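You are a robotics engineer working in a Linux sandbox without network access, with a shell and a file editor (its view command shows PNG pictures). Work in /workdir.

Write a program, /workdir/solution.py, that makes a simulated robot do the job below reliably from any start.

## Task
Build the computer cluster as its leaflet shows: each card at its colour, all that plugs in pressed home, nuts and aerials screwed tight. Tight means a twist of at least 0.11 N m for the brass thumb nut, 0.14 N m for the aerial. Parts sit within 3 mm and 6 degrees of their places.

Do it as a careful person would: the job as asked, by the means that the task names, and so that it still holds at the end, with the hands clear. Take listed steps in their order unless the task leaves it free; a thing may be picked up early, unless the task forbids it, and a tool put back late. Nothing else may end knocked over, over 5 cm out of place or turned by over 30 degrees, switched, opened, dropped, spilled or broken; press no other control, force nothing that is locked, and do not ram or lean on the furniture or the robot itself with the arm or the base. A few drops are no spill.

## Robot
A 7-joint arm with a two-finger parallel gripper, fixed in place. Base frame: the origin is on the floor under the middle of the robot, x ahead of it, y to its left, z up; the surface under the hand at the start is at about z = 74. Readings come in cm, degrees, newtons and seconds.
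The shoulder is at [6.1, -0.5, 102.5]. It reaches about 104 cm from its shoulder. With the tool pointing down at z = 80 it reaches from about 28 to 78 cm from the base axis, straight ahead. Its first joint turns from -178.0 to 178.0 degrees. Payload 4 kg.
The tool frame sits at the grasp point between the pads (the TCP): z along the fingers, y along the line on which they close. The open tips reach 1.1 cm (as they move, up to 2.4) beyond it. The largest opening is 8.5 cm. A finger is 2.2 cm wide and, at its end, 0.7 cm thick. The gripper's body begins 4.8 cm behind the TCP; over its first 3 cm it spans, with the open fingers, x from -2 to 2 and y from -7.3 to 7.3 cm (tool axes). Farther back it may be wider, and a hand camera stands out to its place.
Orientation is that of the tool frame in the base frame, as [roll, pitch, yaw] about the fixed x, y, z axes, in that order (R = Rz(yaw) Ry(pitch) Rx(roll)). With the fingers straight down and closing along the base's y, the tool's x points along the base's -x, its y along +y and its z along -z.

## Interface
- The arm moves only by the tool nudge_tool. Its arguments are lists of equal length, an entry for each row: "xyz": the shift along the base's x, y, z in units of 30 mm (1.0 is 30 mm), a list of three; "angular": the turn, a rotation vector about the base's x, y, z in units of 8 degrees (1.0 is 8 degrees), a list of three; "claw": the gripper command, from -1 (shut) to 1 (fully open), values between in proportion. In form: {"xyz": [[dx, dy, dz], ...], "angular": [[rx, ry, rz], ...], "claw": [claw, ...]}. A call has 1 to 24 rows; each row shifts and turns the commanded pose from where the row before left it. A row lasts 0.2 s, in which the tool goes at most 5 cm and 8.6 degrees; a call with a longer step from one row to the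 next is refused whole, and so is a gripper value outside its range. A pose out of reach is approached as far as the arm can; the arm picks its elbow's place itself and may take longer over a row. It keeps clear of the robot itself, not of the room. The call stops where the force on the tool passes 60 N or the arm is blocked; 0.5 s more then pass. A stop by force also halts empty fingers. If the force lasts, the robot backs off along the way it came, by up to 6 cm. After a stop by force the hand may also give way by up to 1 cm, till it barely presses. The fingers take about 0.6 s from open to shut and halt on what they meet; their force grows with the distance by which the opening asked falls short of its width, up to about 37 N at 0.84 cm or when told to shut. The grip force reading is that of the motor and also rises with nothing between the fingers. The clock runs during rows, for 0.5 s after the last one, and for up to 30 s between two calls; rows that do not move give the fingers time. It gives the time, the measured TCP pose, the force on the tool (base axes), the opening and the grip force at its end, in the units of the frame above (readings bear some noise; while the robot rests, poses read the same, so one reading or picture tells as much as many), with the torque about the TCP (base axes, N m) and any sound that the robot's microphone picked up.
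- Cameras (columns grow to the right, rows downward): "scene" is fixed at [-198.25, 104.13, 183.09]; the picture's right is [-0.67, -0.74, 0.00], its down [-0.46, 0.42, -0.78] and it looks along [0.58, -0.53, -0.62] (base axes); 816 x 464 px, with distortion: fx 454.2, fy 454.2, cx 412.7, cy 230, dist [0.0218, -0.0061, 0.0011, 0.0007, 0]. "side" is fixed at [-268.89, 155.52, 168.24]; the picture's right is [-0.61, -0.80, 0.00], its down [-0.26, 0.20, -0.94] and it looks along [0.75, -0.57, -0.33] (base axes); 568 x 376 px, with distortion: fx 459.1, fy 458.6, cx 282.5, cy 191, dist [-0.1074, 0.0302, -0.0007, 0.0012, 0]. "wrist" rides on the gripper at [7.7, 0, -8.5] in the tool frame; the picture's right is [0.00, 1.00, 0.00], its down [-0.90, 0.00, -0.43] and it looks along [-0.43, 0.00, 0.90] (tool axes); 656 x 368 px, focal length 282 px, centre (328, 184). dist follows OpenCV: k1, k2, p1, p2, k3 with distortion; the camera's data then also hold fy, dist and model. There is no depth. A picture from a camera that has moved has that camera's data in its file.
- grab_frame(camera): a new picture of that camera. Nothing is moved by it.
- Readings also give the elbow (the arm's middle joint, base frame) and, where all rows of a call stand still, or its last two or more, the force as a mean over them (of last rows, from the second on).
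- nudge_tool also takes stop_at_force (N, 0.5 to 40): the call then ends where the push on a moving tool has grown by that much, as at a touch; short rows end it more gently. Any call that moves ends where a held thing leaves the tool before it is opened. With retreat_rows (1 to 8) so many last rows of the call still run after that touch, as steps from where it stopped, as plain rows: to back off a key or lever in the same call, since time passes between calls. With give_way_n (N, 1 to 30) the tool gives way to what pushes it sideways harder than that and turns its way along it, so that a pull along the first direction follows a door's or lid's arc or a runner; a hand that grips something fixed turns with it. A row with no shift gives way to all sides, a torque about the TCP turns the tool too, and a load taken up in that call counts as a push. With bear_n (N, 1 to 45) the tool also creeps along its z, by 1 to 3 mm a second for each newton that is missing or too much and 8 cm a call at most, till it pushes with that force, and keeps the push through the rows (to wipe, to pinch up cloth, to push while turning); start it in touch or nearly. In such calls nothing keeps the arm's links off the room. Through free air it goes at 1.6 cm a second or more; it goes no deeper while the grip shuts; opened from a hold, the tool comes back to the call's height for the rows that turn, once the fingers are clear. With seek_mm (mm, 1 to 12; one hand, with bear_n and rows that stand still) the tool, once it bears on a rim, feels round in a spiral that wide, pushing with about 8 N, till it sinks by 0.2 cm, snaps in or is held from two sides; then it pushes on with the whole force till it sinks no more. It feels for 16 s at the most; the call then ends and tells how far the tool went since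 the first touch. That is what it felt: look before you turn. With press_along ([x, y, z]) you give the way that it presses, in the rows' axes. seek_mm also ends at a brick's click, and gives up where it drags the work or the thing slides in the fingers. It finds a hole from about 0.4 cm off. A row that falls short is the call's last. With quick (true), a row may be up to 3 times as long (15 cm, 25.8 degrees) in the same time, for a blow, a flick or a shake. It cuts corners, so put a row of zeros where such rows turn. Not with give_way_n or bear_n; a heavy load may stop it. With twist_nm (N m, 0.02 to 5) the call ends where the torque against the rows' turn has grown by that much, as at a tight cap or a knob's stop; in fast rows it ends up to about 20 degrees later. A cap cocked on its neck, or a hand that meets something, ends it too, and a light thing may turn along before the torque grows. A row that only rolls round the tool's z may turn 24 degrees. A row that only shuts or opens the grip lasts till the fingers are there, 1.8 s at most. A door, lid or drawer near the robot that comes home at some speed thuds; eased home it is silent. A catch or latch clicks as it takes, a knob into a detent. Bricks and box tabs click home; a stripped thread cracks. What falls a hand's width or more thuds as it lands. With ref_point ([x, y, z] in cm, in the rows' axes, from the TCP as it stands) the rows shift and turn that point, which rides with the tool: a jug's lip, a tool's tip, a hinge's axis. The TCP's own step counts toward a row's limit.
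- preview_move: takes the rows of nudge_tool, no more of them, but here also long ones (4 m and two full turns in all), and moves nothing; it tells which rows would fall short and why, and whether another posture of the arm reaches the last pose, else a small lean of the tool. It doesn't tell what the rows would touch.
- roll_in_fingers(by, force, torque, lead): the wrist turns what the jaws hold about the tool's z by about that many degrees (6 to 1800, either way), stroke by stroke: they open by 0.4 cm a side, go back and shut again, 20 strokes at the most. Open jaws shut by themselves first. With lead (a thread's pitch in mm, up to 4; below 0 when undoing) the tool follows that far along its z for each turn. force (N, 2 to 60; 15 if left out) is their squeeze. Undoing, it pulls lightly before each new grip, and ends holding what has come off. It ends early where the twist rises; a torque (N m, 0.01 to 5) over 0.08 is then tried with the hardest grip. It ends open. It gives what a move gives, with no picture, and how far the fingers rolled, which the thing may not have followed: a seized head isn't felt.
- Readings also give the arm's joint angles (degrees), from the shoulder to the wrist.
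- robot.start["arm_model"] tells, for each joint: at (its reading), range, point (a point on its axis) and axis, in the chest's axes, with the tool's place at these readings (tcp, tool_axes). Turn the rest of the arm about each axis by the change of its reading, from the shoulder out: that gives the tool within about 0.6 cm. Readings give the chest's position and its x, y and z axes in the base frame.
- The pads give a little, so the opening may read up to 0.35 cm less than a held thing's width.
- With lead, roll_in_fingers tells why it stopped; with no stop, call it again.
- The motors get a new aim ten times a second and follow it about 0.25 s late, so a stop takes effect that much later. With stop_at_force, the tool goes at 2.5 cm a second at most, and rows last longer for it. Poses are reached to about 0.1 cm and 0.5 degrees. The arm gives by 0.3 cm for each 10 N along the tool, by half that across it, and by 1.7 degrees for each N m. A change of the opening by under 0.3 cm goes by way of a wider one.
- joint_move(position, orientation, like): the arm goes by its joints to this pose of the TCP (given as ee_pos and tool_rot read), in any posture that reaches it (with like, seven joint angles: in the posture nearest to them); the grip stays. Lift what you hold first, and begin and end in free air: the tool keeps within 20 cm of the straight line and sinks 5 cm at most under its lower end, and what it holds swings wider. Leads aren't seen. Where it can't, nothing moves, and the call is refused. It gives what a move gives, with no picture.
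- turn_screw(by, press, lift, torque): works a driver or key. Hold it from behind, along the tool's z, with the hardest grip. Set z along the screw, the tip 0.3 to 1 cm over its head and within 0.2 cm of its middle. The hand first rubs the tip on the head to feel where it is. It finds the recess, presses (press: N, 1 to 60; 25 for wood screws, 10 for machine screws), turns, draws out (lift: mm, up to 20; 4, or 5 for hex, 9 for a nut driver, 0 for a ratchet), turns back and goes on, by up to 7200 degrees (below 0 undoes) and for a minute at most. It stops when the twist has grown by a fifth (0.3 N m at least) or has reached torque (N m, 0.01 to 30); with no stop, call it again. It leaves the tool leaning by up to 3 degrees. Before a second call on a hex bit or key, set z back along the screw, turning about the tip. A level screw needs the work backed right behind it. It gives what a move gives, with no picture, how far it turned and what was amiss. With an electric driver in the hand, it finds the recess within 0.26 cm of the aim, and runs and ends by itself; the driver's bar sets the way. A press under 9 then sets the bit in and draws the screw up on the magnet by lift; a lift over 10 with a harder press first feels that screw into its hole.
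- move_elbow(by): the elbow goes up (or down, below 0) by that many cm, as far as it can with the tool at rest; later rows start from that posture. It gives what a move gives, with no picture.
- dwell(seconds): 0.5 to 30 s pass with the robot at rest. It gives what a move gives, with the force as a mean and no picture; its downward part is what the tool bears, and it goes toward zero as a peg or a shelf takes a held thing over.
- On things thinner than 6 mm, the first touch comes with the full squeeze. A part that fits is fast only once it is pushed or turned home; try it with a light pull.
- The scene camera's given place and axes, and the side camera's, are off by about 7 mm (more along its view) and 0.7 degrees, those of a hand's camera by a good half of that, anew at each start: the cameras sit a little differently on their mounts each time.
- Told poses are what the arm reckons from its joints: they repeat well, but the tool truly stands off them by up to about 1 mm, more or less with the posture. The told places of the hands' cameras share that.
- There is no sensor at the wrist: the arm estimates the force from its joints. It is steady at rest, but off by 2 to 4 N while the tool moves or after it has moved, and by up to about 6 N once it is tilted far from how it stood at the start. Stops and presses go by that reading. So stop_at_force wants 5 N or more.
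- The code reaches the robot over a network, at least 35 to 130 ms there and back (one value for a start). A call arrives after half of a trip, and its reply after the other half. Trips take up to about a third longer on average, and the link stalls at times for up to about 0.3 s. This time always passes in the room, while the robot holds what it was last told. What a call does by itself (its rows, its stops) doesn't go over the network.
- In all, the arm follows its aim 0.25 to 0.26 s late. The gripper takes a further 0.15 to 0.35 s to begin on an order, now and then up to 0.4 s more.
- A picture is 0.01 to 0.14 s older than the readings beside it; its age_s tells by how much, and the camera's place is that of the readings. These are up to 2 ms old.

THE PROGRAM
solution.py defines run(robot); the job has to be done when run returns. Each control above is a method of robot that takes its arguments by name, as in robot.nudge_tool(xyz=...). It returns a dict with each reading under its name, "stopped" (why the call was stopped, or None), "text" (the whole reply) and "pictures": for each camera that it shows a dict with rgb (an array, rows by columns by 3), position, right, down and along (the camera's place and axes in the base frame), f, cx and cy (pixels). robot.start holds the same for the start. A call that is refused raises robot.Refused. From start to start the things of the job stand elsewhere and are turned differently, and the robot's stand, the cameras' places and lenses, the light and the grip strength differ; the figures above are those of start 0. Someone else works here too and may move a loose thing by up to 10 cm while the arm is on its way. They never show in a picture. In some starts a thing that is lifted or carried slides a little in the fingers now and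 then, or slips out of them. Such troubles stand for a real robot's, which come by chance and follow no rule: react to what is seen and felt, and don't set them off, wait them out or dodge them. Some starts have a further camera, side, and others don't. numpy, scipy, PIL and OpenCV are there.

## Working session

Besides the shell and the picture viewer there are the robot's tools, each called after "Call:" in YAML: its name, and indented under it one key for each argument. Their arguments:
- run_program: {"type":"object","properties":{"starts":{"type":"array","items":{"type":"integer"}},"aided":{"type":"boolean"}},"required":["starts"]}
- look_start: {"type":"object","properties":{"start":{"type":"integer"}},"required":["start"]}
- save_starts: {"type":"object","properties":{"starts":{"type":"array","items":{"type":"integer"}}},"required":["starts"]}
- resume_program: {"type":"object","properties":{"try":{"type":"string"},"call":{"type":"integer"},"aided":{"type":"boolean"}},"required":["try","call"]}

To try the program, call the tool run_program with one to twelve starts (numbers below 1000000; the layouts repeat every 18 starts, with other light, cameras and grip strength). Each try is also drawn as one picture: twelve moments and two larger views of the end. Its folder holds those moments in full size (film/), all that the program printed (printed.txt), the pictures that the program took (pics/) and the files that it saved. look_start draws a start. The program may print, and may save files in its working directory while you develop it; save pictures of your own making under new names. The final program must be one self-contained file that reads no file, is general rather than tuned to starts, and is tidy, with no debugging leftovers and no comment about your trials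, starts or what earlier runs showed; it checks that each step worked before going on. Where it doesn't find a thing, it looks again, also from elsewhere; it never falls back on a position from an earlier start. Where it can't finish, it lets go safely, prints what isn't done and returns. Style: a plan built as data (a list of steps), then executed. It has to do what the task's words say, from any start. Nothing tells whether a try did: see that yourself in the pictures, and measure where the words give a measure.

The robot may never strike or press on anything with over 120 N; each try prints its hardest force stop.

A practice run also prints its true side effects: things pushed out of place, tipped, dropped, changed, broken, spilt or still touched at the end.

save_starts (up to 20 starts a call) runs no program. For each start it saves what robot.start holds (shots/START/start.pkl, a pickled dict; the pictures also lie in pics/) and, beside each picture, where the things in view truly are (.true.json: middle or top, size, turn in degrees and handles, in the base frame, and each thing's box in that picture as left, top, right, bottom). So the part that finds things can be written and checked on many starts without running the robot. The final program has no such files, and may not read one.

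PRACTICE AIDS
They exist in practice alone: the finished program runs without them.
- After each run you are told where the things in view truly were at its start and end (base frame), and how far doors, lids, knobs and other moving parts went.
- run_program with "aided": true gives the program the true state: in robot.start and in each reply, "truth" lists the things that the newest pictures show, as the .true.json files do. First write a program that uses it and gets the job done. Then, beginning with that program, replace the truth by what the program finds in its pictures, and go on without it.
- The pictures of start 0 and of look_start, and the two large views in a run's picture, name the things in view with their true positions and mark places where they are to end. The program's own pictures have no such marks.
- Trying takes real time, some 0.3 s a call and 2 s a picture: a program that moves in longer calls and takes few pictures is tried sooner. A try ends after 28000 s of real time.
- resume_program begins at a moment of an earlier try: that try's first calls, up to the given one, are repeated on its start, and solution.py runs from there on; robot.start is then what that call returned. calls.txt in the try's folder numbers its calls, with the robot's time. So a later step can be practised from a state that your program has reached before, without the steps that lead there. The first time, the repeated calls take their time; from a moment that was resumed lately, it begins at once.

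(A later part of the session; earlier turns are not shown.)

Call:
run_program:
  starts: [18,21,23,24,25,28,29,31]
  aided: true

```text
start 18: the program ran to its end; ended at 1272 s after 526 calls; force stops 0; side effects: none; picture: runs/015_start18/film.png
truly, at the start (base frame, cm): cluster chassis middle [41.4, 45.3, 79.6], turned -58.0 degrees; dust filter middle [64.9, 29.1, 77.9], turned -45.0 degrees; cluster fan middle [32.8, 30.0, 77.0], turned -121.0 degrees; locking bar middle [11.9, 61.1, 74.4], turned 155.0 degrees; red computer card middle [25.5, 65.7, 78.6], turned -45.0 degrees; boot stick middle [6.6, 57.0, 76.2], turned -45.0 degrees; yellow computer card middle [20.4, 70.8, 78.6], turned -45.0 degrees; boot stick middle [9.1, 54.6, 76.2], turned -45.0 degrees; green computer card middle [28.0, 63.2, 78.6], turned -45.0 degrees; blue computer card middle [22.9, 68.3, 78.6], turned -45.0 degrees; boot stick middle [13.9, 49.8, 76.2], turned -45.0 degrees; storage drive middle [59.3, 34.8, 78.3], turned -45.0 degrees; storage drive middle [62.1, 32.0, 78.3], turned -45.0 degrees; power module middle [57.5, 9.7, 75.7], turned 84.0 degrees; radio module middle [72.1, 22.3, 75.3], turned 122.0 degrees; brass thumb nut middle [25.7, 35.7, 74.6], turned -53.0 degrees
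truly, at the end (base frame, cm): cluster chassis middle [41.2, 45.1, 79.6], turned -58.0 degrees; dust filter middle [34.0, 56.5, 78.6], turned -58.0 degrees; cluster fan middle [35.8, 53.8, 78.1], turned -58.0 degrees; locking bar middle [40.0, 44.3, 84.0], turned 122.0 degrees; red computer card middle [39.3, 46.6, 78.2], turned -58.0 degrees; yellow computer card middle [20.4, 70.9, 78.6], turned -45.0 degrees; boot stick middle [9.1, 54.6, 76.2], turned -45.0 degrees; green computer card middle [42.1, 43.8, 79.4], turned -58.0 degrees; boot stick middle [11.5, 52.2, 76.2], turned -45.0 degrees; blue computer card middle [43.8, 41.0, 79.4], turned -58.0 degrees; boot stick middle [13.9, 49.8, 76.2], turned -45.0 degrees; storage drive middle [46.7, 36.3, 79.0], turned -57.0 degrees; storage drive middle [48.3, 33.8, 79.0], turned -58.0 degrees; power module middle [32.6, 45.8, 76.9], turned 122.0 degrees; radio module middle [38.1, 37.1, 76.5], turned -59.0 degrees; brass thumb nut middle [25.7, 35.7, 74.6], turned -53.0 degrees
radio module: stopped in row 21: the held thing left the tool; the commanded pose is now the measured one
red card: it did not go in
red card: stopped in row 3: the held thing left the tool; the commanded pose is now the measured one
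red card: the red card was not found
SKIPPED the red card could not be put in
yellow card: the hand fell short of its pose
yellow card: the hand fell short of its pose
yellow card: it did not go in
SKIPPED the yellow card could not be put in
thumb nut: no grip was found for it
thumb nut: no grip was found for it
thumb nut: no grip was found for it
SKIPPED the thumb nut could not be put in
thumb nut: no grip was found for it
thumb nut: no grip was found for it
thumb nut: no grip was found for it
SKIPPED the thumb nut could not be put in
boot stick: it is not in its place
boot stick: it found no way there; nothing moved
boot stick: it found no way there; nothing moved
SKIPPED the boot stick could not be put in
boot stick: it found no way there; nothing moved
boot stick: it found no way there; nothing moved
boot stick: it found no way there; nothing moved
SKIPPED the boot stick could not be put in
boot stick: it found no way there; nothing moved
boot stick: it found no way there; nothing moved
boot stick: it found no way there; nothing moved
SKIPPED the boot stick could not be put in
boot stick: it found no way there; nothing moved
boot stick: it found no way there; nothing moved
boot stick: it found no way there; nothing moved
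SKIPPED the boot stick could not be put in
aerial: it was not where it had been seen
aerial: no grip was found for it
aerial: no grip was found for it
SKIPPED the aerial could not be put in
aerial: no grip was found for it
aerial: no grip was found for it
aerial: no grip was found for it
SKIPPED the aerial could not be put in
The cluster is built.

start 21: the program ran to its end; ended at 1262 s after 539 calls; force stops 0; side effects: none; picture: runs/015_start21/film.png
truly, at the start (base frame, cm): cluster chassis middle [41.7, 47.4, 79.6], turned -45.0 degrees; dust filter middle [68.4, 32.7, 77.9], turned -45.0 degrees; cluster fan middle [59.0, 21.1, 77.0], turned 81.0 degrees; locking bar middle [14.7, 48.8, 74.4], turned -33.0 degrees; red computer card middle [29.0, 69.3, 78.6], turned -45.0 degrees; boot stick middle [10.2, 60.5, 76.2], turned -45.0 degrees; yellow computer card middle [23.9, 74.4, 78.6], turned -45.0 degrees; boot stick middle [12.6, 58.1, 76.2], turned -45.0 degrees; green computer card middle [31.6, 66.7, 78.6], turned -45.0 degrees; boot stick middle [15.0, 55.7, 76.2], turned -45.0 degrees; blue computer card middle [26.5, 71.8, 78.6], turned -45.0 degrees; boot stick middle [17.4, 53.3, 76.2], turned -45.0 degrees; storage drive middle [62.8, 38.3, 78.3], turned -45.0 degrees; storage drive middle [65.6, 35.5, 78.3], turned -45.0 degrees; power module middle [44.9, 17.6, 75.7], turned -125.0 degrees; radio module middle [66.4, 11.2, 75.3], turned -141.0 degrees
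truly, at the end (base frame, cm): cluster chassis middle [41.7, 47.3, 79.6], turned -45.0 degrees; dust filter middle [32.3, 56.8, 78.6], turned -45.0 degrees; cluster fan middle [34.5, 54.6, 78.1], turned -45.0 degrees; locking bar middle [40.7, 46.4, 84.0], turned -45.0 degrees; red computer card middle [38.4, 50.7, 79.4], turned -45.0 degrees; boot stick middle [44.7, 46.5, 84.0], turned -45.0 degrees; yellow computer card middle [40.6, 48.4, 79.4], turned -45.0 degrees; boot stick middle [41.6, 49.5, 84.6], turned -45.0 degrees; green computer card middle [42.2, 47.0, 78.9], turned -45.0 degrees; boot stick middle [39.4, 51.7, 84.6], turned -45.0 degrees; blue computer card middle [45.2, 43.9, 79.4], turned -45.0 degrees; boot stick middle [17.4, 53.3, 76.2], turned -45.0 degrees; storage drive middle [51.2, 37.8, 79.0], turned -45.0 degrees; storage drive middle [49.1, 40.0, 79.0], turned -45.0 degrees; power module middle [33.1, 46.1, 76.9], turned -45.0 degrees; radio module middle [40.5, 38.8, 76.5], turned 135.0 degrees
red card: it did not go in
red card: it did not go in
thumb nut: no grip was found for it
thumb nut: it is not in its place
thumb nut: no grip was found for it
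SKIPPED the thumb nut could not be put in
thumb nut: no grip was found for it
thumb nut: no grip was found for it
thumb nut: no grip was found for it
SKIPPED the thumb nut could not be put in
boot stick: it is not in its place
boot stick: it found no way there; nothing moved
boot stick: it found no way there; nothing moved
SKIPPED the boot stick could not be put in
boot stick: it found no way there; nothing moved
boot stick: it found no way there; nothing moved
boot stick: it found no way there; nothing moved
SKIPPED the boot stick could not be put in
The cluster is built.

start 23: the program ran to its end; ended at 1469 s after 768 calls; force stops 0; side effects: cl fan on the floor; cl power on the floor; picture: runs/015_start23/film.png
truly, at the start (base frame, cm): cluster chassis middle [55.9, 33.2, 79.6], turned -45.0 degrees; dust filter middle [82.6, 18.5, 77.9], turned -45.0 degrees; cluster fan middle [86.3, 5.1, 77.0], turned 94.0 degrees; locking bar middle [48.4, 19.2, 74.4], turned -35.0 degrees; red computer card middle [43.2, 55.1, 78.6], turned -45.0 degrees; boot stick middle [24.3, 46.4, 76.2], turned -45.0 degrees; yellow computer card middle [38.1, 60.2, 78.6], turned -45.0 degrees; boot stick middle [26.7, 44.0, 76.2], turned -45.0 degrees; green computer card middle [45.7, 52.6, 78.6], turned -45.0 degrees; boot stick middle [29.1, 41.6, 76.2], turned -45.0 degrees; blue computer card middle [40.6, 57.7, 78.6], turned -45.0 degrees; boot stick middle [31.5, 39.2, 76.2], turned -45.0 degrees; storage drive middle [76.9, 24.2, 78.3], turned -45.0 degrees; storage drive middle [79.8, 21.4, 78.3], turned -45.0 degrees; power module middle [71.3, 15.9, 75.7], turned 113.0 degrees; radio module middle [76.5, 33.4, 75.3], turned 52.0 degrees
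truly, at the end (base frame, cm): cluster chassis middle [55.9, 33.2, 79.6], turned -45.0 degrees; dust filter middle [46.4, 42.7, 78.6], turned 135.0 degrees; cluster fan middle [43.6, 30.0, 3.0], turned 174.0 degrees; locking bar middle [54.9, 32.3, 84.0], turned -45.0 degrees; red computer card middle [52.6, 36.6, 79.4], turned -45.0 degrees; boot stick middle [60.4, 30.8, 84.6], turned -46.0 degrees; yellow computer card middle [54.8, 34.3, 79.4], turned -45.0 degrees; boot stick middle [58.1, 33.1, 84.6], turned -45.0 degrees; green computer card middle [57.1, 32.0, 79.4], turned -45.0 degrees; boot stick middle [53.6, 37.6, 84.6], turned -45.0 degrees; blue computer card middle [59.4, 29.8, 79.4], turned -45.0 degrees; boot stick middle [55.9, 35.4, 84.7], turned -45.0 degrees; storage drive middle [65.3, 23.7, 79.0], turned 135.0 degrees; storage drive middle [63.2, 25.9, 79.0], turned -45.0 degrees; power module middle [52.2, -45.0, 1.3], turned 89.0 degrees; radio module middle [54.7, 24.7, 76.5], turned -46.0 degrees
power module: the fingers did not close on it as they should
power module: the power module was not found
power module: the power module was not found
SKIPPED the power module could not be put in
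fan: it found no way there; nothing moved
fan: it found no way there; nothing moved
fan: it found no way there; nothing moved
SKIPPED the fan could not be put in
thumb nut: it is not in its place
thumb nut: the thumb nut was not found
thumb nut: the thumb nut was not found
SKIPPED the thumb nut could not be put in
thumb nut: it is not in its place
thumb nut: the thumb nut was not found
thumb nut: the thumb nut was not found
SKIPPED the thumb nut could not be put in
aerial: it is not in its place
aerial: no grip was found for it
aerial: no grip was found for it
SKIPPED the aerial could not be put in
aerial: no grip was found for it
aerial: no grip was found for it
aerial: no grip was found for it
SKIPPED the aerial could not be put in
The cluster is built.

start 24: the program ran to its end; ended at 85 s after 53 calls; force stops 0; side effects: none; picture: runs/015_start24/film.png
truly, at the start (base frame, cm): cluster chassis middle [43.4, 33.7, 79.6], turned -25.0 degrees; dust filter middle [68.4, 18.5, 77.9], turned -45.0 degrees; cluster fan middle [60.5, -7.1, 77.0], turned 45.0 degrees; locking bar middle [32.9, 20.5, 74.4], turned -41.0 degrees; red computer card middle [29.0, 55.1, 78.6], turned -45.0 degrees; boot stick middle [10.2, 46.4, 76.2], turned -45.0 degrees; yellow computer card middle [23.9, 60.2, 78.6], turned -45.0 degrees; boot stick middle [12.6, 44.0, 76.2], turned -45.0 degrees; green computer card middle [31.6, 52.6, 78.6], turned -45.0 degrees; boot stick middle [15.0, 41.6, 76.2], turned -45.0 degrees; blue computer card middle [26.5, 57.7, 78.6], turned -45.0 degrees; boot stick middle [17.4, 39.2, 76.2], turned -45.0 degrees; storage drive middle [62.8, 24.2, 78.3], turned -45.0 degrees; storage drive middle [65.6, 21.4,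 78.3], turned -45.0 degrees; power module middle [64.4, -1.1, 75.7], turned -94.0 degrees; radio module middle [48.4, -1.2, 75.3], turned 154.0 degrees
truly, at the end (base frame, cm): cluster chassis middle [43.4, 33.7, 79.6], turned -25.0 degrees; dust filter middle [68.4, 18.5, 77.9], turned -45.0 degrees; cluster fan middle [60.5, -7.1, 77.0], turned 45.0 degrees; locking bar middle [32.9, 20.5, 74.4], turned -41.0 degrees; red computer card middle [29.0, 55.1, 78.6], turned -45.0 degrees; boot stick middle [10.2, 46.4, 76.2], turned -45.0 degrees; yellow computer card middle [23.9, 60.2, 78.6], turned -45.0 degrees; boot stick middle [12.6, 44.0, 76.2], turned -45.0 degrees; green computer card middle [31.6, 52.6, 78.6], turned -45.0 degrees; boot stick middle [15.0, 41.6, 76.2], turned -45.0 degrees; blue computer card middle [26.5, 57.7, 78.6], turned -45.0 degrees; boot stick middle [17.4, 39.2, 76.2], turned -45.0 degrees; storage drive middle [62.8, 24.2, 78.3], turned -45.0 degrees; storage drive middle [65.6, 21.4, 78.3], turned -45.0 degrees; power module middle [64.4, -1.1, 75.7], turned -94.0 degrees; radio module middle [48.4, -1.2, 75.3], turned 154.0 degrees
Stopped, as stopped in row 10: the arm was blocked (hand on something outside); the commanded pose is now the measured one. Not done: power module, radio module, dust filter, fan, drive, drive, red card, yellow card, green card, blue card, locking bar, thumb nut, thumb nut, boot stick, boot stick, boot stick, boot stick, aerial, aerial

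start 25: the program ran to its end; ended at 1200 s after 544 calls; force stops 0; side effects: none; picture: runs/015_start25/film.png
truly, at the start (base frame, cm): cluster chassis middle [45.3, 43.8, 79.6], turned -45.0 degrees; dust filter middle [72.0, 29.1, 77.9], turned -45.0 degrees; cluster fan middle [51.9, 59.3, 77.0], turned 37.0 degrees; locking bar middle [25.4, 35.3, 74.4], turned 132.0 degrees; red computer card middle [32.5, 65.7, 78.6], turned -45.0 degrees; boot stick middle [13.7, 57.0, 76.2], turned -45.0 degrees; yellow computer card middle [27.5, 70.8, 78.6], turned -45.0 degrees; boot stick middle [16.1, 54.6, 76.2], turned -45.0 degrees; green computer card middle [35.1, 63.2, 78.6], turned -45.0 degrees; boot stick middle [18.5, 52.2, 76.2], turned -45.0 degrees; blue computer card middle [30.0, 68.3, 78.6], turned -45.0 degrees; boot stick middle [20.9, 49.8, 76.2], turned -45.0 degrees; storage drive middle [66.3, 34.8, 78.3], turned -45.0 degrees; storage drive middle [69.2, 32.0, 78.3], turned -45.0 degrees; power module middle [58.0, 25.4, 75.7], turned 84.0 degrees; radio module middle [47.0, 24.2, 75.3], turned 135.0 degrees
truly, at the end (base frame, cm): cluster chassis middle [45.3, 43.9, 79.6], turned -45.0 degrees; dust filter middle [35.8, 53.4, 78.6], turned -45.0 degrees; cluster fan middle [38.1, 51.1, 78.1], turned -45.0 degrees; locking bar middle [44.3, 42.9, 84.0], turned 135.0 degrees; red computer card middle [41.9, 47.2, 79.4], turned -45.0 degrees; boot stick middle [46.0, 45.5, 83.8], turned -45.0 degrees; yellow computer card middle [43.6, 46.0, 78.9], turned -45.0 degrees; boot stick middle [42.9, 48.2, 84.6], turned -45.0 degrees; green computer card middle [46.5, 42.7, 79.4], turned -45.0 degrees; boot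 stick middle [18.5, 52.2, 76.2], turned -45.0 degrees; blue computer card middle [48.7, 40.4, 79.4], turned -45.0 degrees; boot stick middle [20.9, 49.8, 76.2], turned -45.0 degrees; storage drive middle [54.7, 34.4, 79.0], turned -45.0 degrees; storage drive middle [52.6, 36.5, 79.0], turned -45.0 degrees; power module middle [36.7, 42.7, 76.9], turned 135.0 degrees; radio module middle [44.1, 35.3, 76.5], turned -45.0 degrees
blue card: it did not go in
blue card: it did not go in
thumb nut: stopped in row 4: the held thing left the tool; the commanded pose is now the measured one
thumb nut: the fingers did not close on it as they should
thumb nut: no grip was found for it
SKIPPED the thumb nut could not be put in
thumb nut: no grip was found for it
thumb nut: no grip was found for it
thumb nut: no grip was found for it
SKIPPED the thumb nut could not be put in
boot stick: it is not in its place
boot stick: it found no way there; nothing moved
boot stick: it found no way there; nothing moved
SKIPPED the boot stick could not be put in
boot stick: it found no way there; nothing moved
boot stick: it found no way there; nothing moved
boot stick: it found no way there; nothing moved
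SKIPPED the boot stick could not be put in
boot stick: it found no way there; nothing moved
boot stick: it found no way there; nothing moved
boot stick: it found no way there; nothing moved
SKIPPED the boot stick could not be put in
The cluster is built.

start 28: the program ran to its end; ended at 1493 s after 501 calls; force stops 0; side effects: none; picture: runs/015_start28/film.png
truly, at the start (base frame, cm): cluster chassis middle [42.0, 51.5, 79.6], turned -46.0 degrees; dust filter middle [68.4, 32.7, 77.9], turned -45.0 degrees; cluster fan middle [74.3, 21.8, 77.0], turned 125.0 degrees; locking bar middle [10.0, 51.9, 74.4], turned 113.0 degrees; red computer card middle [29.0, 69.3, 78.6], turned -45.0 degrees; boot stick middle [10.2, 60.5, 76.2], turned -45.0 degrees; yellow computer card middle [23.9, 74.4, 78.6], turned -45.0 degrees; boot stick middle [12.6, 58.1, 76.2], turned -45.0 degrees; green computer card middle [31.6, 66.7, 78.6], turned -45.0 degrees; boot stick middle [15.0, 55.7, 76.2], turned -45.0 degrees; blue computer card middle [26.5, 71.8, 78.6], turned -45.0 degrees; boot stick middle [17.4, 53.3, 76.2], turned -45.0 degrees; storage drive middle [62.8, 38.3, 78.3], turned -45.0 degrees; storage drive middle [65.6, 35.5, 78.3], turned -45.0 degrees; power module middle [43.1, 29.7, 75.7], turned -100.0 degrees; radio module middle [60.8, 8.7, 75.3], turned 81.0 degrees
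truly, at the end (base frame, cm): cluster chassis middle [41.1, 49.4, 79.6], turned -43.0 degrees; dust filter middle [31.2, 58.4, 78.6], turned -43.0 degrees; cluster fan middle [33.6, 56.3, 78.1], turned 137.0 degrees; locking bar middle [10.0, 51.9, 74.4], turned 113.0 degrees; red computer card middle [37.6, 52.6, 79.4], turned -43.0 degrees; boot stick middle [40.9, 51.5, 84.6], turned -43.0 degrees; yellow computer card middle [40.0, 50.4, 79.4], turned -43.0 degrees; boot stick middle [38.5, 53.7, 84.6], turned -43.0 degrees; green computer card middle [42.3, 48.3, 79.4], turned -43.0 degrees; boot stick middle [19.6, 48.9, 74.4], turned -64.0 degrees; blue computer card middle [44.7, 46.1, 79.4], turned -43.0 degrees; boot stick middle [17.4, 53.3, 76.2], turned -45.0 degrees; storage drive middle [50.9, 40.3, 79.0], turned -43.0 degrees; storage drive middle [48.7, 42.3, 79.0], turned -43.0 degrees; power module middle [32.6, 47.8, 76.9], turned -43.0 degrees; radio module middle [40.2, 40.8, 76.5], turned 137.0 degrees
power module: stopped in row 1: the held thing left the tool; the commanded pose is now the measured one
locking bar: no grip was found for it
locking bar: no grip was found for it
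locking bar: no grip was found for it
SKIPPED the locking bar could not be put in
boot stick: stopped in row 9: the held thing left the tool; the commanded pose is now the measured one
boot stick: no grip was found for it
boot stick: no grip was found for it
SKIPPED the boot stick could not be put in
boot stick: no grip was found for it
boot stick: no grip was found for it
boot stick: no grip was found for it
SKIPPED the boot stick could not be put in
The cluster is built.

start 29: the program ran to its end; ended at 1391 s after 589 calls; force stops 0; side effects: none; picture: runs/015_start29/film.png
truly, at the start (base frame, cm): cluster chassis middle [34.6, 40.3, 79.6], turned -45.0 degrees; dust filter middle [61.4, 25.6, 77.9], turned -45.0 degrees; cluster fan middle [41.2, 54.2, 77.0], turned -87.0 degrees; locking bar middle [6.0, 61.8, 74.4], turned 115.0 degrees; red computer card middle [21.9, 62.2, 78.6], turned -45.0 degrees; boot stick middle [3.1, 53.5, 76.2], turned -45.0 degrees; yellow computer card middle [16.8, 67.3, 78.6], turned -45.0 degrees; boot stick middle [5.5, 51.1, 76.2], turned -45.0 degrees; green computer card middle [24.5, 59.7, 78.6], turned -45.0 degrees; boot stick middle [7.9, 48.6, 76.2], turned -45.0 degrees; blue computer card middle [19.4, 64.8, 78.6], turned -45.0 degrees; boot stick middle [10.3, 46.2, 76.2], turned -45.0 degrees; storage drive middle [55.7, 31.3, 78.3], turned -45.0 degrees; storage drive middle [58.5, 28.4, 78.3], turned -45.0 degrees; power module middle [49.0, 46.4, 75.7], turned -67.0 degrees; radio module middle [34.7, 8.7, 75.3], turned -111.0 degrees
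truly, at the end (base frame, cm): cluster chassis middle [34.6, 40.3, 79.6], turned -45.0 degrees; dust filter middle [25.1, 49.8, 78.6], turned -45.0 degrees; cluster fan middle [27.4, 47.5, 78.1], turned -45.0 degrees; locking bar middle [6.0, 61.8, 74.4], turned 115.0 degrees; red computer card middle [31.2, 43.6, 79.4], turned -45.0 degrees; yellow computer card middle [33.5, 41.4, 79.4], turned -45.0 degrees; boot stick middle [34.5, 42.4, 84.6], turned -45.0 degrees; green computer card middle [35.8, 39.1, 79.4], turned -45.0 degrees; boot stick middle [36.8, 40.2, 84.6], turned -46.0 degrees; blue computer card middle [38.0, 37.5, 78.9], turned -30.0 degrees; boot stick middle [32.2, 44.6, 84.6], turned -45.0 degrees; storage drive middle [42.0, 33.0, 79.0], turned -45.0 degrees; storage drive middle [44.1, 30.8, 79.0], turned -45.0 degrees; power module middle [26.0, 39.1, 76.9], turned -45.0 degrees; radio module middle [33.4, 31.7, 76.5], turned -45.0 degrees; brass thumb nut middle [28.1, 44.8, 85.1], turned -119.0 degrees
locking bar: no grip was found for it
locking bar: no grip was found for it
locking bar: no grip was found for it
SKIPPED the locking bar could not be put in
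thumb nut: it is not in its place
thumb nut: the thumb nut was not found
thumb nut: the thumb nut was not found
SKIPPED the thumb nut could not be put in
boot stick: it is not in its place
boot stick: it found no way there; nothing moved
boot stick: it found no way there; nothing moved
SKIPPED the boot stick could not be put in
The cluster is built.

start 31: the program ran to its end; ended at 1406 s after 534 calls; force stops 0; side effects: none; picture: runs/015_start31/film.png
truly, at the start (base frame, cm): cluster chassis middle [48.8, 40.3, 79.6], turned -45.0 degrees; dust filter middle [75.5, 25.6, 77.9], turned -45.0 degrees; cluster fan middle [54.3, 53.3, 77.0], turned 23.0 degrees; locking bar middle [37.5, 29.0, 74.4], turned -45.0 degrees; red computer card middle [36.1, 62.2, 78.6], turned -45.0 degrees; boot stick middle [17.3, 53.5, 76.2], turned -45.0 degrees; yellow computer card middle [31.0, 67.3, 78.6], turned -45.0 degrees; boot stick middle [19.7, 51.1, 76.2], turned -45.0 degrees; green computer card middle [38.6, 59.7, 78.6], turned -45.0 degrees; boot stick middle [22.1, 48.6, 76.2], turned -45.0 degrees; blue computer card middle [33.5, 64.8, 78.6], turned -45.0 degrees; boot stick middle [24.5, 46.2, 76.2], turned -45.0 degrees; storage drive middle [69.9, 31.3, 78.3], turned -45.0 degrees; storage drive middle [72.7, 28.4, 78.3], turned -45.0 degrees; power module middle [69.2, 8.2, 75.7], turned -102.0 degrees; radio module middle [40.6, 30.1, 75.3], turned -45.0 degrees
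truly, at the end (base frame, cm): cluster chassis middle [48.0, 40.0, 79.6], turned -43.0 degrees; dust filter middle [38.2, 49.1, 78.6], turned -43.0 degrees; cluster fan middle [40.5, 46.9, 78.1], turned 137.0 degrees; locking bar middle [47.0, 38.9, 84.0], turned -43.0 degrees; red computer card middle [44.5, 43.2, 79.4], turned -43.0 degrees; boot stick middle [45.5, 44.2, 84.6], turned -43.0 degrees; yellow computer card middle [46.9, 41.0, 79.4], turned -43.0 degrees; boot stick middle [50.2, 39.9, 84.6], turned -43.0 degrees; green computer card middle [49.2, 38.8, 79.4], turned -43.0 degrees; boot stick middle [52.5, 37.7, 84.6], turned -43.0 degrees; blue computer card middle [51.6, 36.7, 79.4], turned -43.0 degrees; boot stick middle [47.8, 42.1, 84.6], turned -43.0 degrees; storage drive middle [57.8, 30.8, 79.0], turned -43.0 degrees; storage drive middle [55.6, 32.9, 79.0], turned 137.0 degrees; power module middle [39.4, 38.4, 76.9], turned -43.0 degrees; radio module middle [47.1, 31.4, 76.5], turned -43.0 degrees
power module: the fingers did not close on it as they should
blue card: it did not go in
blue card: it did not go in
aerial: it did not go in
aerial: it did not go in
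aerial: it did not go in
SKIPPED the aerial could not be put in
The cluster is built.
```

```bash
cd /workdir && ls && wc -l src/*.py dev/*.py && ls runs | tail -30 && df -h . | tail -1
```

```text
build.py
data
dev
pics
runs
shots
solution.py
src
start0
v
   175 src/a_geometry.py
   159 src/b_models.py
   258 src/c_vision.py
   133 src/d_search.py
   138 src/e_arm.py
   172 src/f_scene.py
   133 src/g_grips.py
   189 src/h_scout.py
   319 src/i_builder.py
    62 dev/D.py
    42 dev/ba.py
     8 dev/ed.py
    21 dev/hand.py
    69 dev/hooks.py
    34 dev/lib0.py
    65 dev/lib1.py
    30 dev/m_chassis.py
    36 dev/m_joint.py
    60 dev/m_parts.py
    62 dev/measure.py
    16 dev/mont.py
    19 dev/ortho.py
     9 dev/pics.py
    12 dev/t1.py
    28 dev/t2.py
    13 dev/t3.py
    37 dev/t4.py
    42 dev/t5.py
    24 dev/t6.py
    13 dev/t7.py
    11 dev/t8.py
     6 dev/u1.py
    28 dev/u2.py
    10 dev/u3.py
    11 dev/u4.py
     7 dev/u5.py
    10 dev/u6.py
  2461 total
012_start15
012_start3
012_start4
012_start5
012_start6
012_start7
012_start8
012_start9
013_start4
013_start8
014_start18
014_start19
014_start20
014_start21
014_start22
014_start23
014_start24
014_start25
014_start27
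014_start28
014_start29
014_start31
015_start18
015_start21
015_start23
015_start24
015_start25
015_start28
015_start29
015_start31
/dev/vda        252G  3.4G   78G   5% /
```

```bash
cd /workdir && cat src/a_geometry.py src/b_models.py
```

```text
"""Builds the computer cluster as its leaflet shows.

The wrist camera is matched against solid models of the parts to find them, on the table
and in the fingers. The plan (PLAN) lists the leaflet's steps; each is carried out, checked
by force and by sight, and tried again where it did not work. Lengths are in cm.
"""
import contextlib
import itertools
import statistics
from dataclasses import dataclass, field
from functools import cached_property, lru_cache

import cv2
import numpy as np
from scipy.linalg import block_diag
from scipy.spatial import ConvexHull, KDTree
from scipy.spatial.transform import Rotation

# ---------------------------------------------------------------- poses and solids

EX, EY, EZ = np.eye(3)
norm = np.linalg.norm


def pose(at=(0, 0, 0), axes=None):
    result = np.eye(4)
    result[:3, 3] = at
    if axes is not None:
        result[:3, :3] = axes
    return result


def turn(axis, degrees):
    return pose(axes=cv2.Rodrigues(axis * np.radians(degrees))[0])


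def inverse(frame):
    return pose(-frame[:3, 3] @ frame[:3, :3], frame[:3, :3].T)


def apply(frame, points):
    return np.asarray(points) @ frame[:3, :3].T + frame[:3, 3]


def moved(frame, step):
    """The frame shifted by step[:3] and turned about its origin by step[3:] (radians)."""
    return pose(frame[:3, 3] + step[:3], cv2.Rodrigues(np.array(step[3:], float))[0] @ frame[:3, :3])


def step_between(start, end):
    """The step for which moved(start, step) is end."""
    rotation = Rotation.from_matrix(end[:3, :3] @ start[:3, :3].T)
    return np.r_[end[:3, 3] - start[:3, 3], rotation.as_rotvec()]


def apart(first, second):
    """Distance and angle (degrees) between two poses."""
    step = step_between(first, second)
    return norm(step[:3]), np.degrees(norm(step[3:]))


def raised(frame, height):
    return pose(EZ * height) @ frame


def unit(vectors):
    return vectors / (norm(vectors, axis=-1, keepdims=True) + 1e-12)


def aligned(frame, axis, target, pivot):
    """The frame turned about the pivot by the least that takes the axis to the target."""
    rotation = Rotation.align_vectors(target, axis)[0].as_matrix()
    return pose(pivot, rotation) @ pose(-pivot) @ frame


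def levelled(frame):
    return aligned(frame, frame[:3, 2], EZ, frame[:3, 3])


def bearing_of(vector):
    return np.degrees(np.arctan2(vector[1], vector[0]))


class Solid:
    """A convex body between two counter-clockwise rings of corners."""

    def __init__(self, lower, upper, paint, rounded=False):
        count = len(lower)
        self.paint, self.rounded = paint, rounded
        self.corners = np.vstack([lower, upper]).astype(float)
        ring = np.arange(count)
        onward = (ring + 1) % count
        triples = self.corners[np.vstack([np.c_[ring, onward, ring + count],
                                          [2, 1, 0], [count, count + 1, count + 2]])]
        normals = unit(np.cross(triples[:, 1] - triples[:, 0], triples[:, 2] - triples[:, 0]))
        self.planes = np.c_[normals, -(normals * triples[:, 0]).sum(1)]
        self.edges = self.corners[np.vstack([np.c_[ring, onward], np.c_[ring, onward] + count,
                                             np.c_[onward, onward + count]])]
        self.edge_normals = normals[np.vstack([np.c_[ring, np.full(count, count)],
                                               np.c_[ring, np.full(count, count + 1)],
                                               np.c_[ring, onward]])]
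        self.outline_only = np.r_[np.zeros(2 * count, bool), np.full(count, rounded)]

    def placed(self, at):
        return Solid(*np.split(apply(at, self.corners), 2), self.paint, self.rounded)


def box(width, depth, bottom, top, paint, x=0.0, y=0.0):
    ring = np.array([[-1, -1], [1, -1], [1, 1], [-1, 1]]) * [width / 2, depth / 2] + [x, y]
    return Solid(np.c_[ring, [bottom] * 4], np.c_[ring, [top] * 4], paint)


def rod(diameter, bottom, top, paint, x=0.0, y=0.0, sides=12, top_diameter=None):
    """A prism or cone; with more than six sides it stands for a round one."""
    angles = np.arange(sides) * 2 * np.pi / sides
    ring = np.c_[np.cos(angles), np.sin(angles)] / 2
    upper = ring * (top_diameter or diameter) + [x, y]
    return Solid(np.c_[ring * diameter + [x, y], [bottom] * sides], np.c_[upper, [top] * sides],
                 paint, rounded=sides > 6)


def slab(width, section, paint):
    """A convex section in the y-z plane, drawn out along x."""
    ring = np.array(section)[ConvexHull(section).vertices]
    return Solid(*(np.c_[[side * width / 2] * len(ring), ring] for side in (-1, 1)), paint)


def pocket(width, depth, wall, bottom, top, paint, x=0.0, y=0.0):
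    """Four walls round an opening of the given width and depth."""
    return [solid for side in (-1, 1) for solid in (
        box(wall, depth + 2 * wall, bottom, top, paint, x + side * (width + wall) / 2, y),
        box(width, wall, bottom, top, paint, x, y + side * (depth + wall) / 2))]


class Shape:
    """Several solids as one rigid body, in arrays."""
    FACES = 14

    def __init__(self, solids):
        self.solids = solids
        self.planes = np.array([np.resize(s.planes, (self.FACES, 4)) for s in solids])
        self.corners = np.array([np.resize(s.corners, (2 * self.FACES, 3)) for s in solids])
        self.edges = np.vstack([s.edges for s in solids])
        self.edge_normals = np.vstack([s.edge_normals for s in solids])
        self.outline_only = np.concatenate([s.outline_only for s in solids])
        self.edge_solid = np.repeat(np.arange(len(solids)), [len(s.edges) for s in solids])
        self.paints = np.array([s.paint for s in solids], float)
        self.low, self.high = self.corners.min((0, 1)), self.corners.max((0, 1))
        self.middle = (self.low + self.high) / 2
        self.radius = norm(self.high - self.middle)

    @cached_property
    def dots(self):
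        """Points all along the edges."""
        return np.vstack([np.linspace(start, end, min(int(norm(end - start) * 3) + 1, 60), False)
                          for start, end in self.edges])

    def distance(self, points, limit):
        """How near the points come (below 0 if inside), or the limit if they stay farther off."""
        points = points[((points > self.low - limit) & (points < self.high + limit)).all(1)]
        point, solid = np.nonzero(((points[:, None] > self.corners.min(1) - limit)
                                   & (points[:, None] < self.corners.max(1) + limit)).all(2))
        planes = self.planes[solid]
        outside = np.einsum("nfk,nk->nf", planes[..., :3], points[point]) + planes[..., 3]
        return outside.max(1).min(initial=limit)


def clearance(shape, at, bodies, limit=1.0):
    """The gap between a shape and bodies, which are (shape, pose) pairs, up to the limit."""
    for other, other_at in bodies:
        relative = inverse(other_at) @ at
        if norm(apply(relative, shape.middle) - other.middle) < shape.radius + other.radius + limit:
            limit = other.distance(apply(relative, shape.dots), limit)
            limit = shape.distance(apply(inverse(relative), other.dots), limit)
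    return limit

# ---------------------------------------------------------------- what the things look like

# A paint is a colour as seen from above, and how surely it shows as that.
# The hand's paint only hides what is behind it.
MAT, WOOD, HAND = (120, 140, 145, 0.6), (206, 176, 128, 0.6), (0, 0, 0, -1)
CREAM, WHITE, PAPER = (212, 206, 186, 1), (244, 246, 234, 1), (260, 257, 243, 0.3)
BOARD, BLACK, GRAPHITE = (66, 66, 65, 1), (37, 34, 30, 1), (80, 81, 79, 1)
SILVER, STEEL, FINS = (215, 215, 210, 0.5), (195, 198, 194, 0.3), (140, 136, 140, 0.2)
BRASS, ORANGE, TIN = (204, 165, 62, 0.7), (250, 150, 80, 1), (175, 165, 142, 0.6)
TEAL, PURPLE, LABEL = (72, 180, 170, 1), (130, 96, 178, 1), (165, 155, 130, 0.3)
CARD_PAINTS = {"red": (235, 92, 78, 1), "yellow": (244, 210, 112, 1),
               "green": (90, 175, 116, 1), "blue": (90, 135, 219, 1)}

TABLE = 74.0
BOARD_TOP = 1.06
CARD_HEIGHT = 8.35
SLOTS = (-4.8, -1.6, 1.6, 4.8)
LABEL_Y, RAIL_Y, RAIL_TOP = -4.3, 3.23, 6.2
POSTS = [(-7.8, -1.4), (7.8, -1.4)]
JACKS = [(-13.26, 7.4), (13.26, 7.4)]
ROUND = 0


@dataclass(eq=False)
class Kind:
    """A sort of thing. Its first solid is the one to grip; its origin is under its foot."""
    name: str
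    shape: Shape
    symmetry: int = 2       # how often it is the same in a turn about z, or ROUND
    jaws: tuple = ()        # its axes along which the fingers may close, the best first
    alike: tuple = ()       # other directions that may point down, with the thing as good as upright
    pockets: tuple = ()     # of a rack: (kind, place) pairs
    marks: tuple = ()       # (point, paint, weight) by which to spot it, if not by its shape

    def twins(self, step=15):
        """The turns about z that leave the thing as it is."""
        return [turn(EZ, angle) for angle in range(0, 360, 360 // self.symmetry if self.symmetry else step)]

    @property
    def stands(self):
        """Whether its foot is wide enough to leave it upright on the table."""
        corners = self.shape.corners.reshape(-1, 3)
        return np.ptp(corners[corners[:, 2] < 0.01, :2], axis=0).min() > 0.13 * self.shape.high[2]

    @cached_property
    def rests(self):
        """The poses in which it can rest on level ground, upright first."""
        if not self.jaws:
            return [pose()]
        planes = ConvexHull(self.shape.corners.reshape(-1, 3)).equations
        weight = self.shape.middle * 0.7 + self.shape.solids[0].corners.mean(0) * 0.3
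        downs, rests = [-EZ, *self.alike], [pose()]
        for down, offset in zip(planes[:, :3], planes[:, 3]):
            foot = weight - down * (weight @ down + offset)
            known = max((apply(twin, downs) @ down).max() for twin in self.twins())
            if (planes[:, :3] @ foot + planes[:, 3]).max() < 1e-6 and known < 0.98:
                tip = Rotation.align_vectors(-EZ, down)[0].as_matrix()
                downs.append(down)
                rests.append(pose(-tip @ foot, tip))
        return rests


def card_shape(paint):
    return Shape([box(1.6, 5.6, 6.95, CARD_HEIGHT, paint), box(0.16, 6.4, 0.75, 6.95, paint),
                  box(0.16, 4.0, 0, 0.75, BRASS, y=0.65), box(0.8, 2.6, 2.7, 5.3, FINS, x=0.48),
                  box(0.42, 1.03, 8, CARD_HEIGHT + 0.002, BLACK, y=1.4)])


def chassis_shape():
    solids = [box(29.55, 17.55, 0, BOARD_TOP, BOARD), box(30.3, 18.3, 0.78, 0.89, SILVER)]
    for x in SLOTS:
        solids.append(box(2.22, 0.92, 1, BOARD_TOP + 0.01, LABEL, x, LABEL_Y))
        solids += [box(0.94, 0.75, BOARD_TOP, RAIL_TOP, CREAM, x, y) for y in (-RAIL_Y, RAIL_Y)]
    for place in POSTS:
        solids += [rod(1.1, BOARD_TOP, 9.6, BRASS, *place, sides=6), rod(0.48, 9.6, 11, SILVER, *place)]
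    for place in JACKS:
        solids += [rod(1.32, BOARD_TOP, 3, BRASS, *place, sides=6), rod(0.54, 3, 4, SILVER, *place)]
    for width, depth, top, x, y in ((2, 6, 2.6, -10.2, 0), (0.8, 6, 2.6, -13.4, 0),
                                    (0.8, 5.4, 3.2, 10.4, 0), (0.8, 5.4, 3.2, 13.4, 0),
                                    (2.6, 0.6, 1.9, -5.2, -6.9), (1.4, 0.8, 1.9, 5.2, -6.9)):
        solids += pocket(width + 0.03, depth + 0.03, 0.34, BOARD_TOP, top, CREAM, x, y)
    return Shape(solids)


def rack(name, plate, foot, wall_top, pockets, symmetry=2):
    """A plate with pockets, given as (kind, x, width, depth); one without a width is a peg."""
    solids = [plate]
    for _, x, width, depth in pockets:
        solids += (pocket(width, depth, 0.3, 0.35, wall_top, CREAM, x) if width
                   else [rod(depth, 0.35, wall_top, CREAM, x)])
    return Kind(name, Shape(solids), symmetry, pockets=tuple((p[0], pose((p[1], 0, foot))) for p in pockets))


POWER = Kind("power module", Shape([box(5.1, 2.54, 0.75, 2.6, PURPLE), box(4.7, 2.42, 2.6, 3.35, FINS),
                                    box(2.6, 0.6, 0, 0.75, BLACK)]), jaws=(1, 0))
RADIO = Kind("radio module", Shape([box(3.75, 2.37, 0.77, 2.55, TEAL), box(2.45, 1.53, 2.5, 2.56, TIN),
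                                    box(1.4, 0.8, 0, 0.77, BLACK)]), jaws=(1, 0))
FILTER = Kind("dust filter", Shape([box(0.8, 6, 0, 7, ORANGE)]
                                   + [box(0.81, 1.45, 0.6, 5.5, BLACK, y=y) for y in (-1.75, 0, 1.75)]),
              jaws=(0, 1))
FAN = Kind("fan", Shape([box(2, 5.9, 0, 5.94, GRAPHITE)]), jaws=(0, 1), alike=(EY, EZ))
DRIVE = Kind("drive", Shape([box(0.8, 5.4, 0, 7.8, STEEL)]), jaws=(0, 1))
CARDS = {colour: Kind(f"{colour} card", card_shape(paint), 1, (0, 1))
         for colour, paint in CARD_PAINTS.items()}
BAR = Kind("locking bar", Shape([box(17.37, 1.49, 0, 0.78, SILVER)]
                                + [rod(0.56, -0.002, 0.782, GRAPHITE, x) for x, _ in POSTS]),
           jaws=(1,), alike=(EZ,))
NUT = Kind("thumb nut", Shape([rod(2.19, 0, 1.28, BRASS), rod(0.58, -0.002, 1.282, BLACK)]),
           ROUND, (0,), alike=(EZ,))
STICK = Kind("boot stick", Shape([box(0.79, 1.58, 0.75, 3.38, WHITE), box(0.28, 0.84, 0, 0.75, STEEL)]),
             jaws=(0, 1))
AERIAL = Kind("aerial", Shape([rod(1.22, 2.5, 8.9, BLACK, top_diameter=0.75), rod(1.26, 0, 2.5, BLACK)]),
              ROUND, (0,))
CHASSIS = Kind("chassis", chassis_shape(), 1)
RECLINED = turn(EX, -30)
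LEAFLET = Kind("leaflet", Shape([box(42, 0.2, 0.3, 31, PAPER).placed(RECLINED),
                                 box(11.2, 0.22, 1.4, 8.2, BOARD, x=12.5).placed(RECLINED)]), 1,
               marks=(*((apply(RECLINED, (x, 0, 1.2)), PAPER, 0.14) for x in range(-18, 6, 4)),
                      *(((x, -1, 0), PAPER, -0.06) for x in range(-18, 19, 4)),
                      *((apply(RECLINED, (side * x, 0, z)), PAPER, weight)
                        for x, weight in ((20, 0.06), (22, -0.06)) for side in (-1, 1) for z in (1.2, 3, 7)),
                      *((apply(RECLINED, (x, 0, z)), PAPER, -0.05) for x in (8, 12, 17) for z in (3, 7))))
GROUND = Shape([box(400, 400, TABLE - 20, TABLE, MAT)])
RACKS = [
    rack("card rack", box(15.6, 8.4, 0, 0.35, CREAM), 0.41, 1.7,
         [(CARDS[colour], x, 0.22, 6.5)
          for colour, x in zip(("yellow", "blue", "red", "green"), (-5.4, -1.8, 1.8, 5.4))], 1),
    rack("drive rack", box(15.6, 7.6, 0, 0.35, CREAM), 0.4, 1.7,
         [(DRIVE, -5.2, 0.9, 5.5), (DRIVE, -1.2, 0.9, 5.5), (FILTER, 2.8, 0.9, 6.1)], 1),
    rack("stick rack", box(15, 3, 0, 0.35, CREAM), 0.5, 1.25,
         [(STICK, x, 0.3, 0.86) for x in (-5.1, -1.7, 1.7, 5.1)]),
    rack("aerial rack", box(8, 3, 0, 0.35, CREAM), 0.4, 1.3, [(AERIAL, x, 0, 0.45) for x in (-2, 2)]),
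    rack("module rack", box(16, 4.4, 0, 0.35, CREAM), 0.45, 1.2,
         [(POWER, -4.2, 2.7, 0.7), (RADIO, 4, 1.5, 0.9)], 1),
]


def finger_tip(opening):
    """How far the finger tips reach beyond the TCP."""
    return np.sqrt(5.749 ** 2 - (opening / 2 - 0.55) ** 2) - 3.3


@lru_cache(maxsize=None)
def hand_shape(opening, whole=True):
    """The fingers with their links, and if whole also the palm, the wrist and the camera."""
    y, z, wide = opening / 2, finger_tip(opening), 6.4 + 0.11 * opening
    sections = [
        (2.2, [(y, z), (y + 0.7, z), (y + 0.7, z - 3.75), (y, z - 3.75)]),
        (1.6, [(y + 0.6, z - 0.1), (y + 1.2, z - 0.8), (y + 1.55, z - 3.4), (y + 0.6, z - 3.75)]),
        (1.6, [(y + 0.3, z - 3.8), (y + 1.5, z - 3.4), (y + 3.2, z - 4.5), (y + 0.3, z - 5.5)]),
        (3.3, [(y + 0.2, z - 4.4), (y + 0.9, z - 3.9), (y + 1.6, z - 4.3), (2.6, -8.5), (0.6, -8.5)]),
        (2.7, [(y + 1.4, z - 5), (y + 2.9, z - 4.4), (wide, -6.8), (wide, -9.5), (2, -9.5)])]
    solids = [slab(width, np.multiply(section, (side, 1)), HAND)
              for width, section in sections for side in (-1, 1)]
    if whole:
        solids += [box(4, 6, -7.8, -4.8, HAND), box(7.6, 9, -12, -7.8, HAND),
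                   box(6.2, 9.6, -12.5, -7.2, HAND, x=6.6), rod(10, -35, -12, HAND)]
    return Shape(solids)
```

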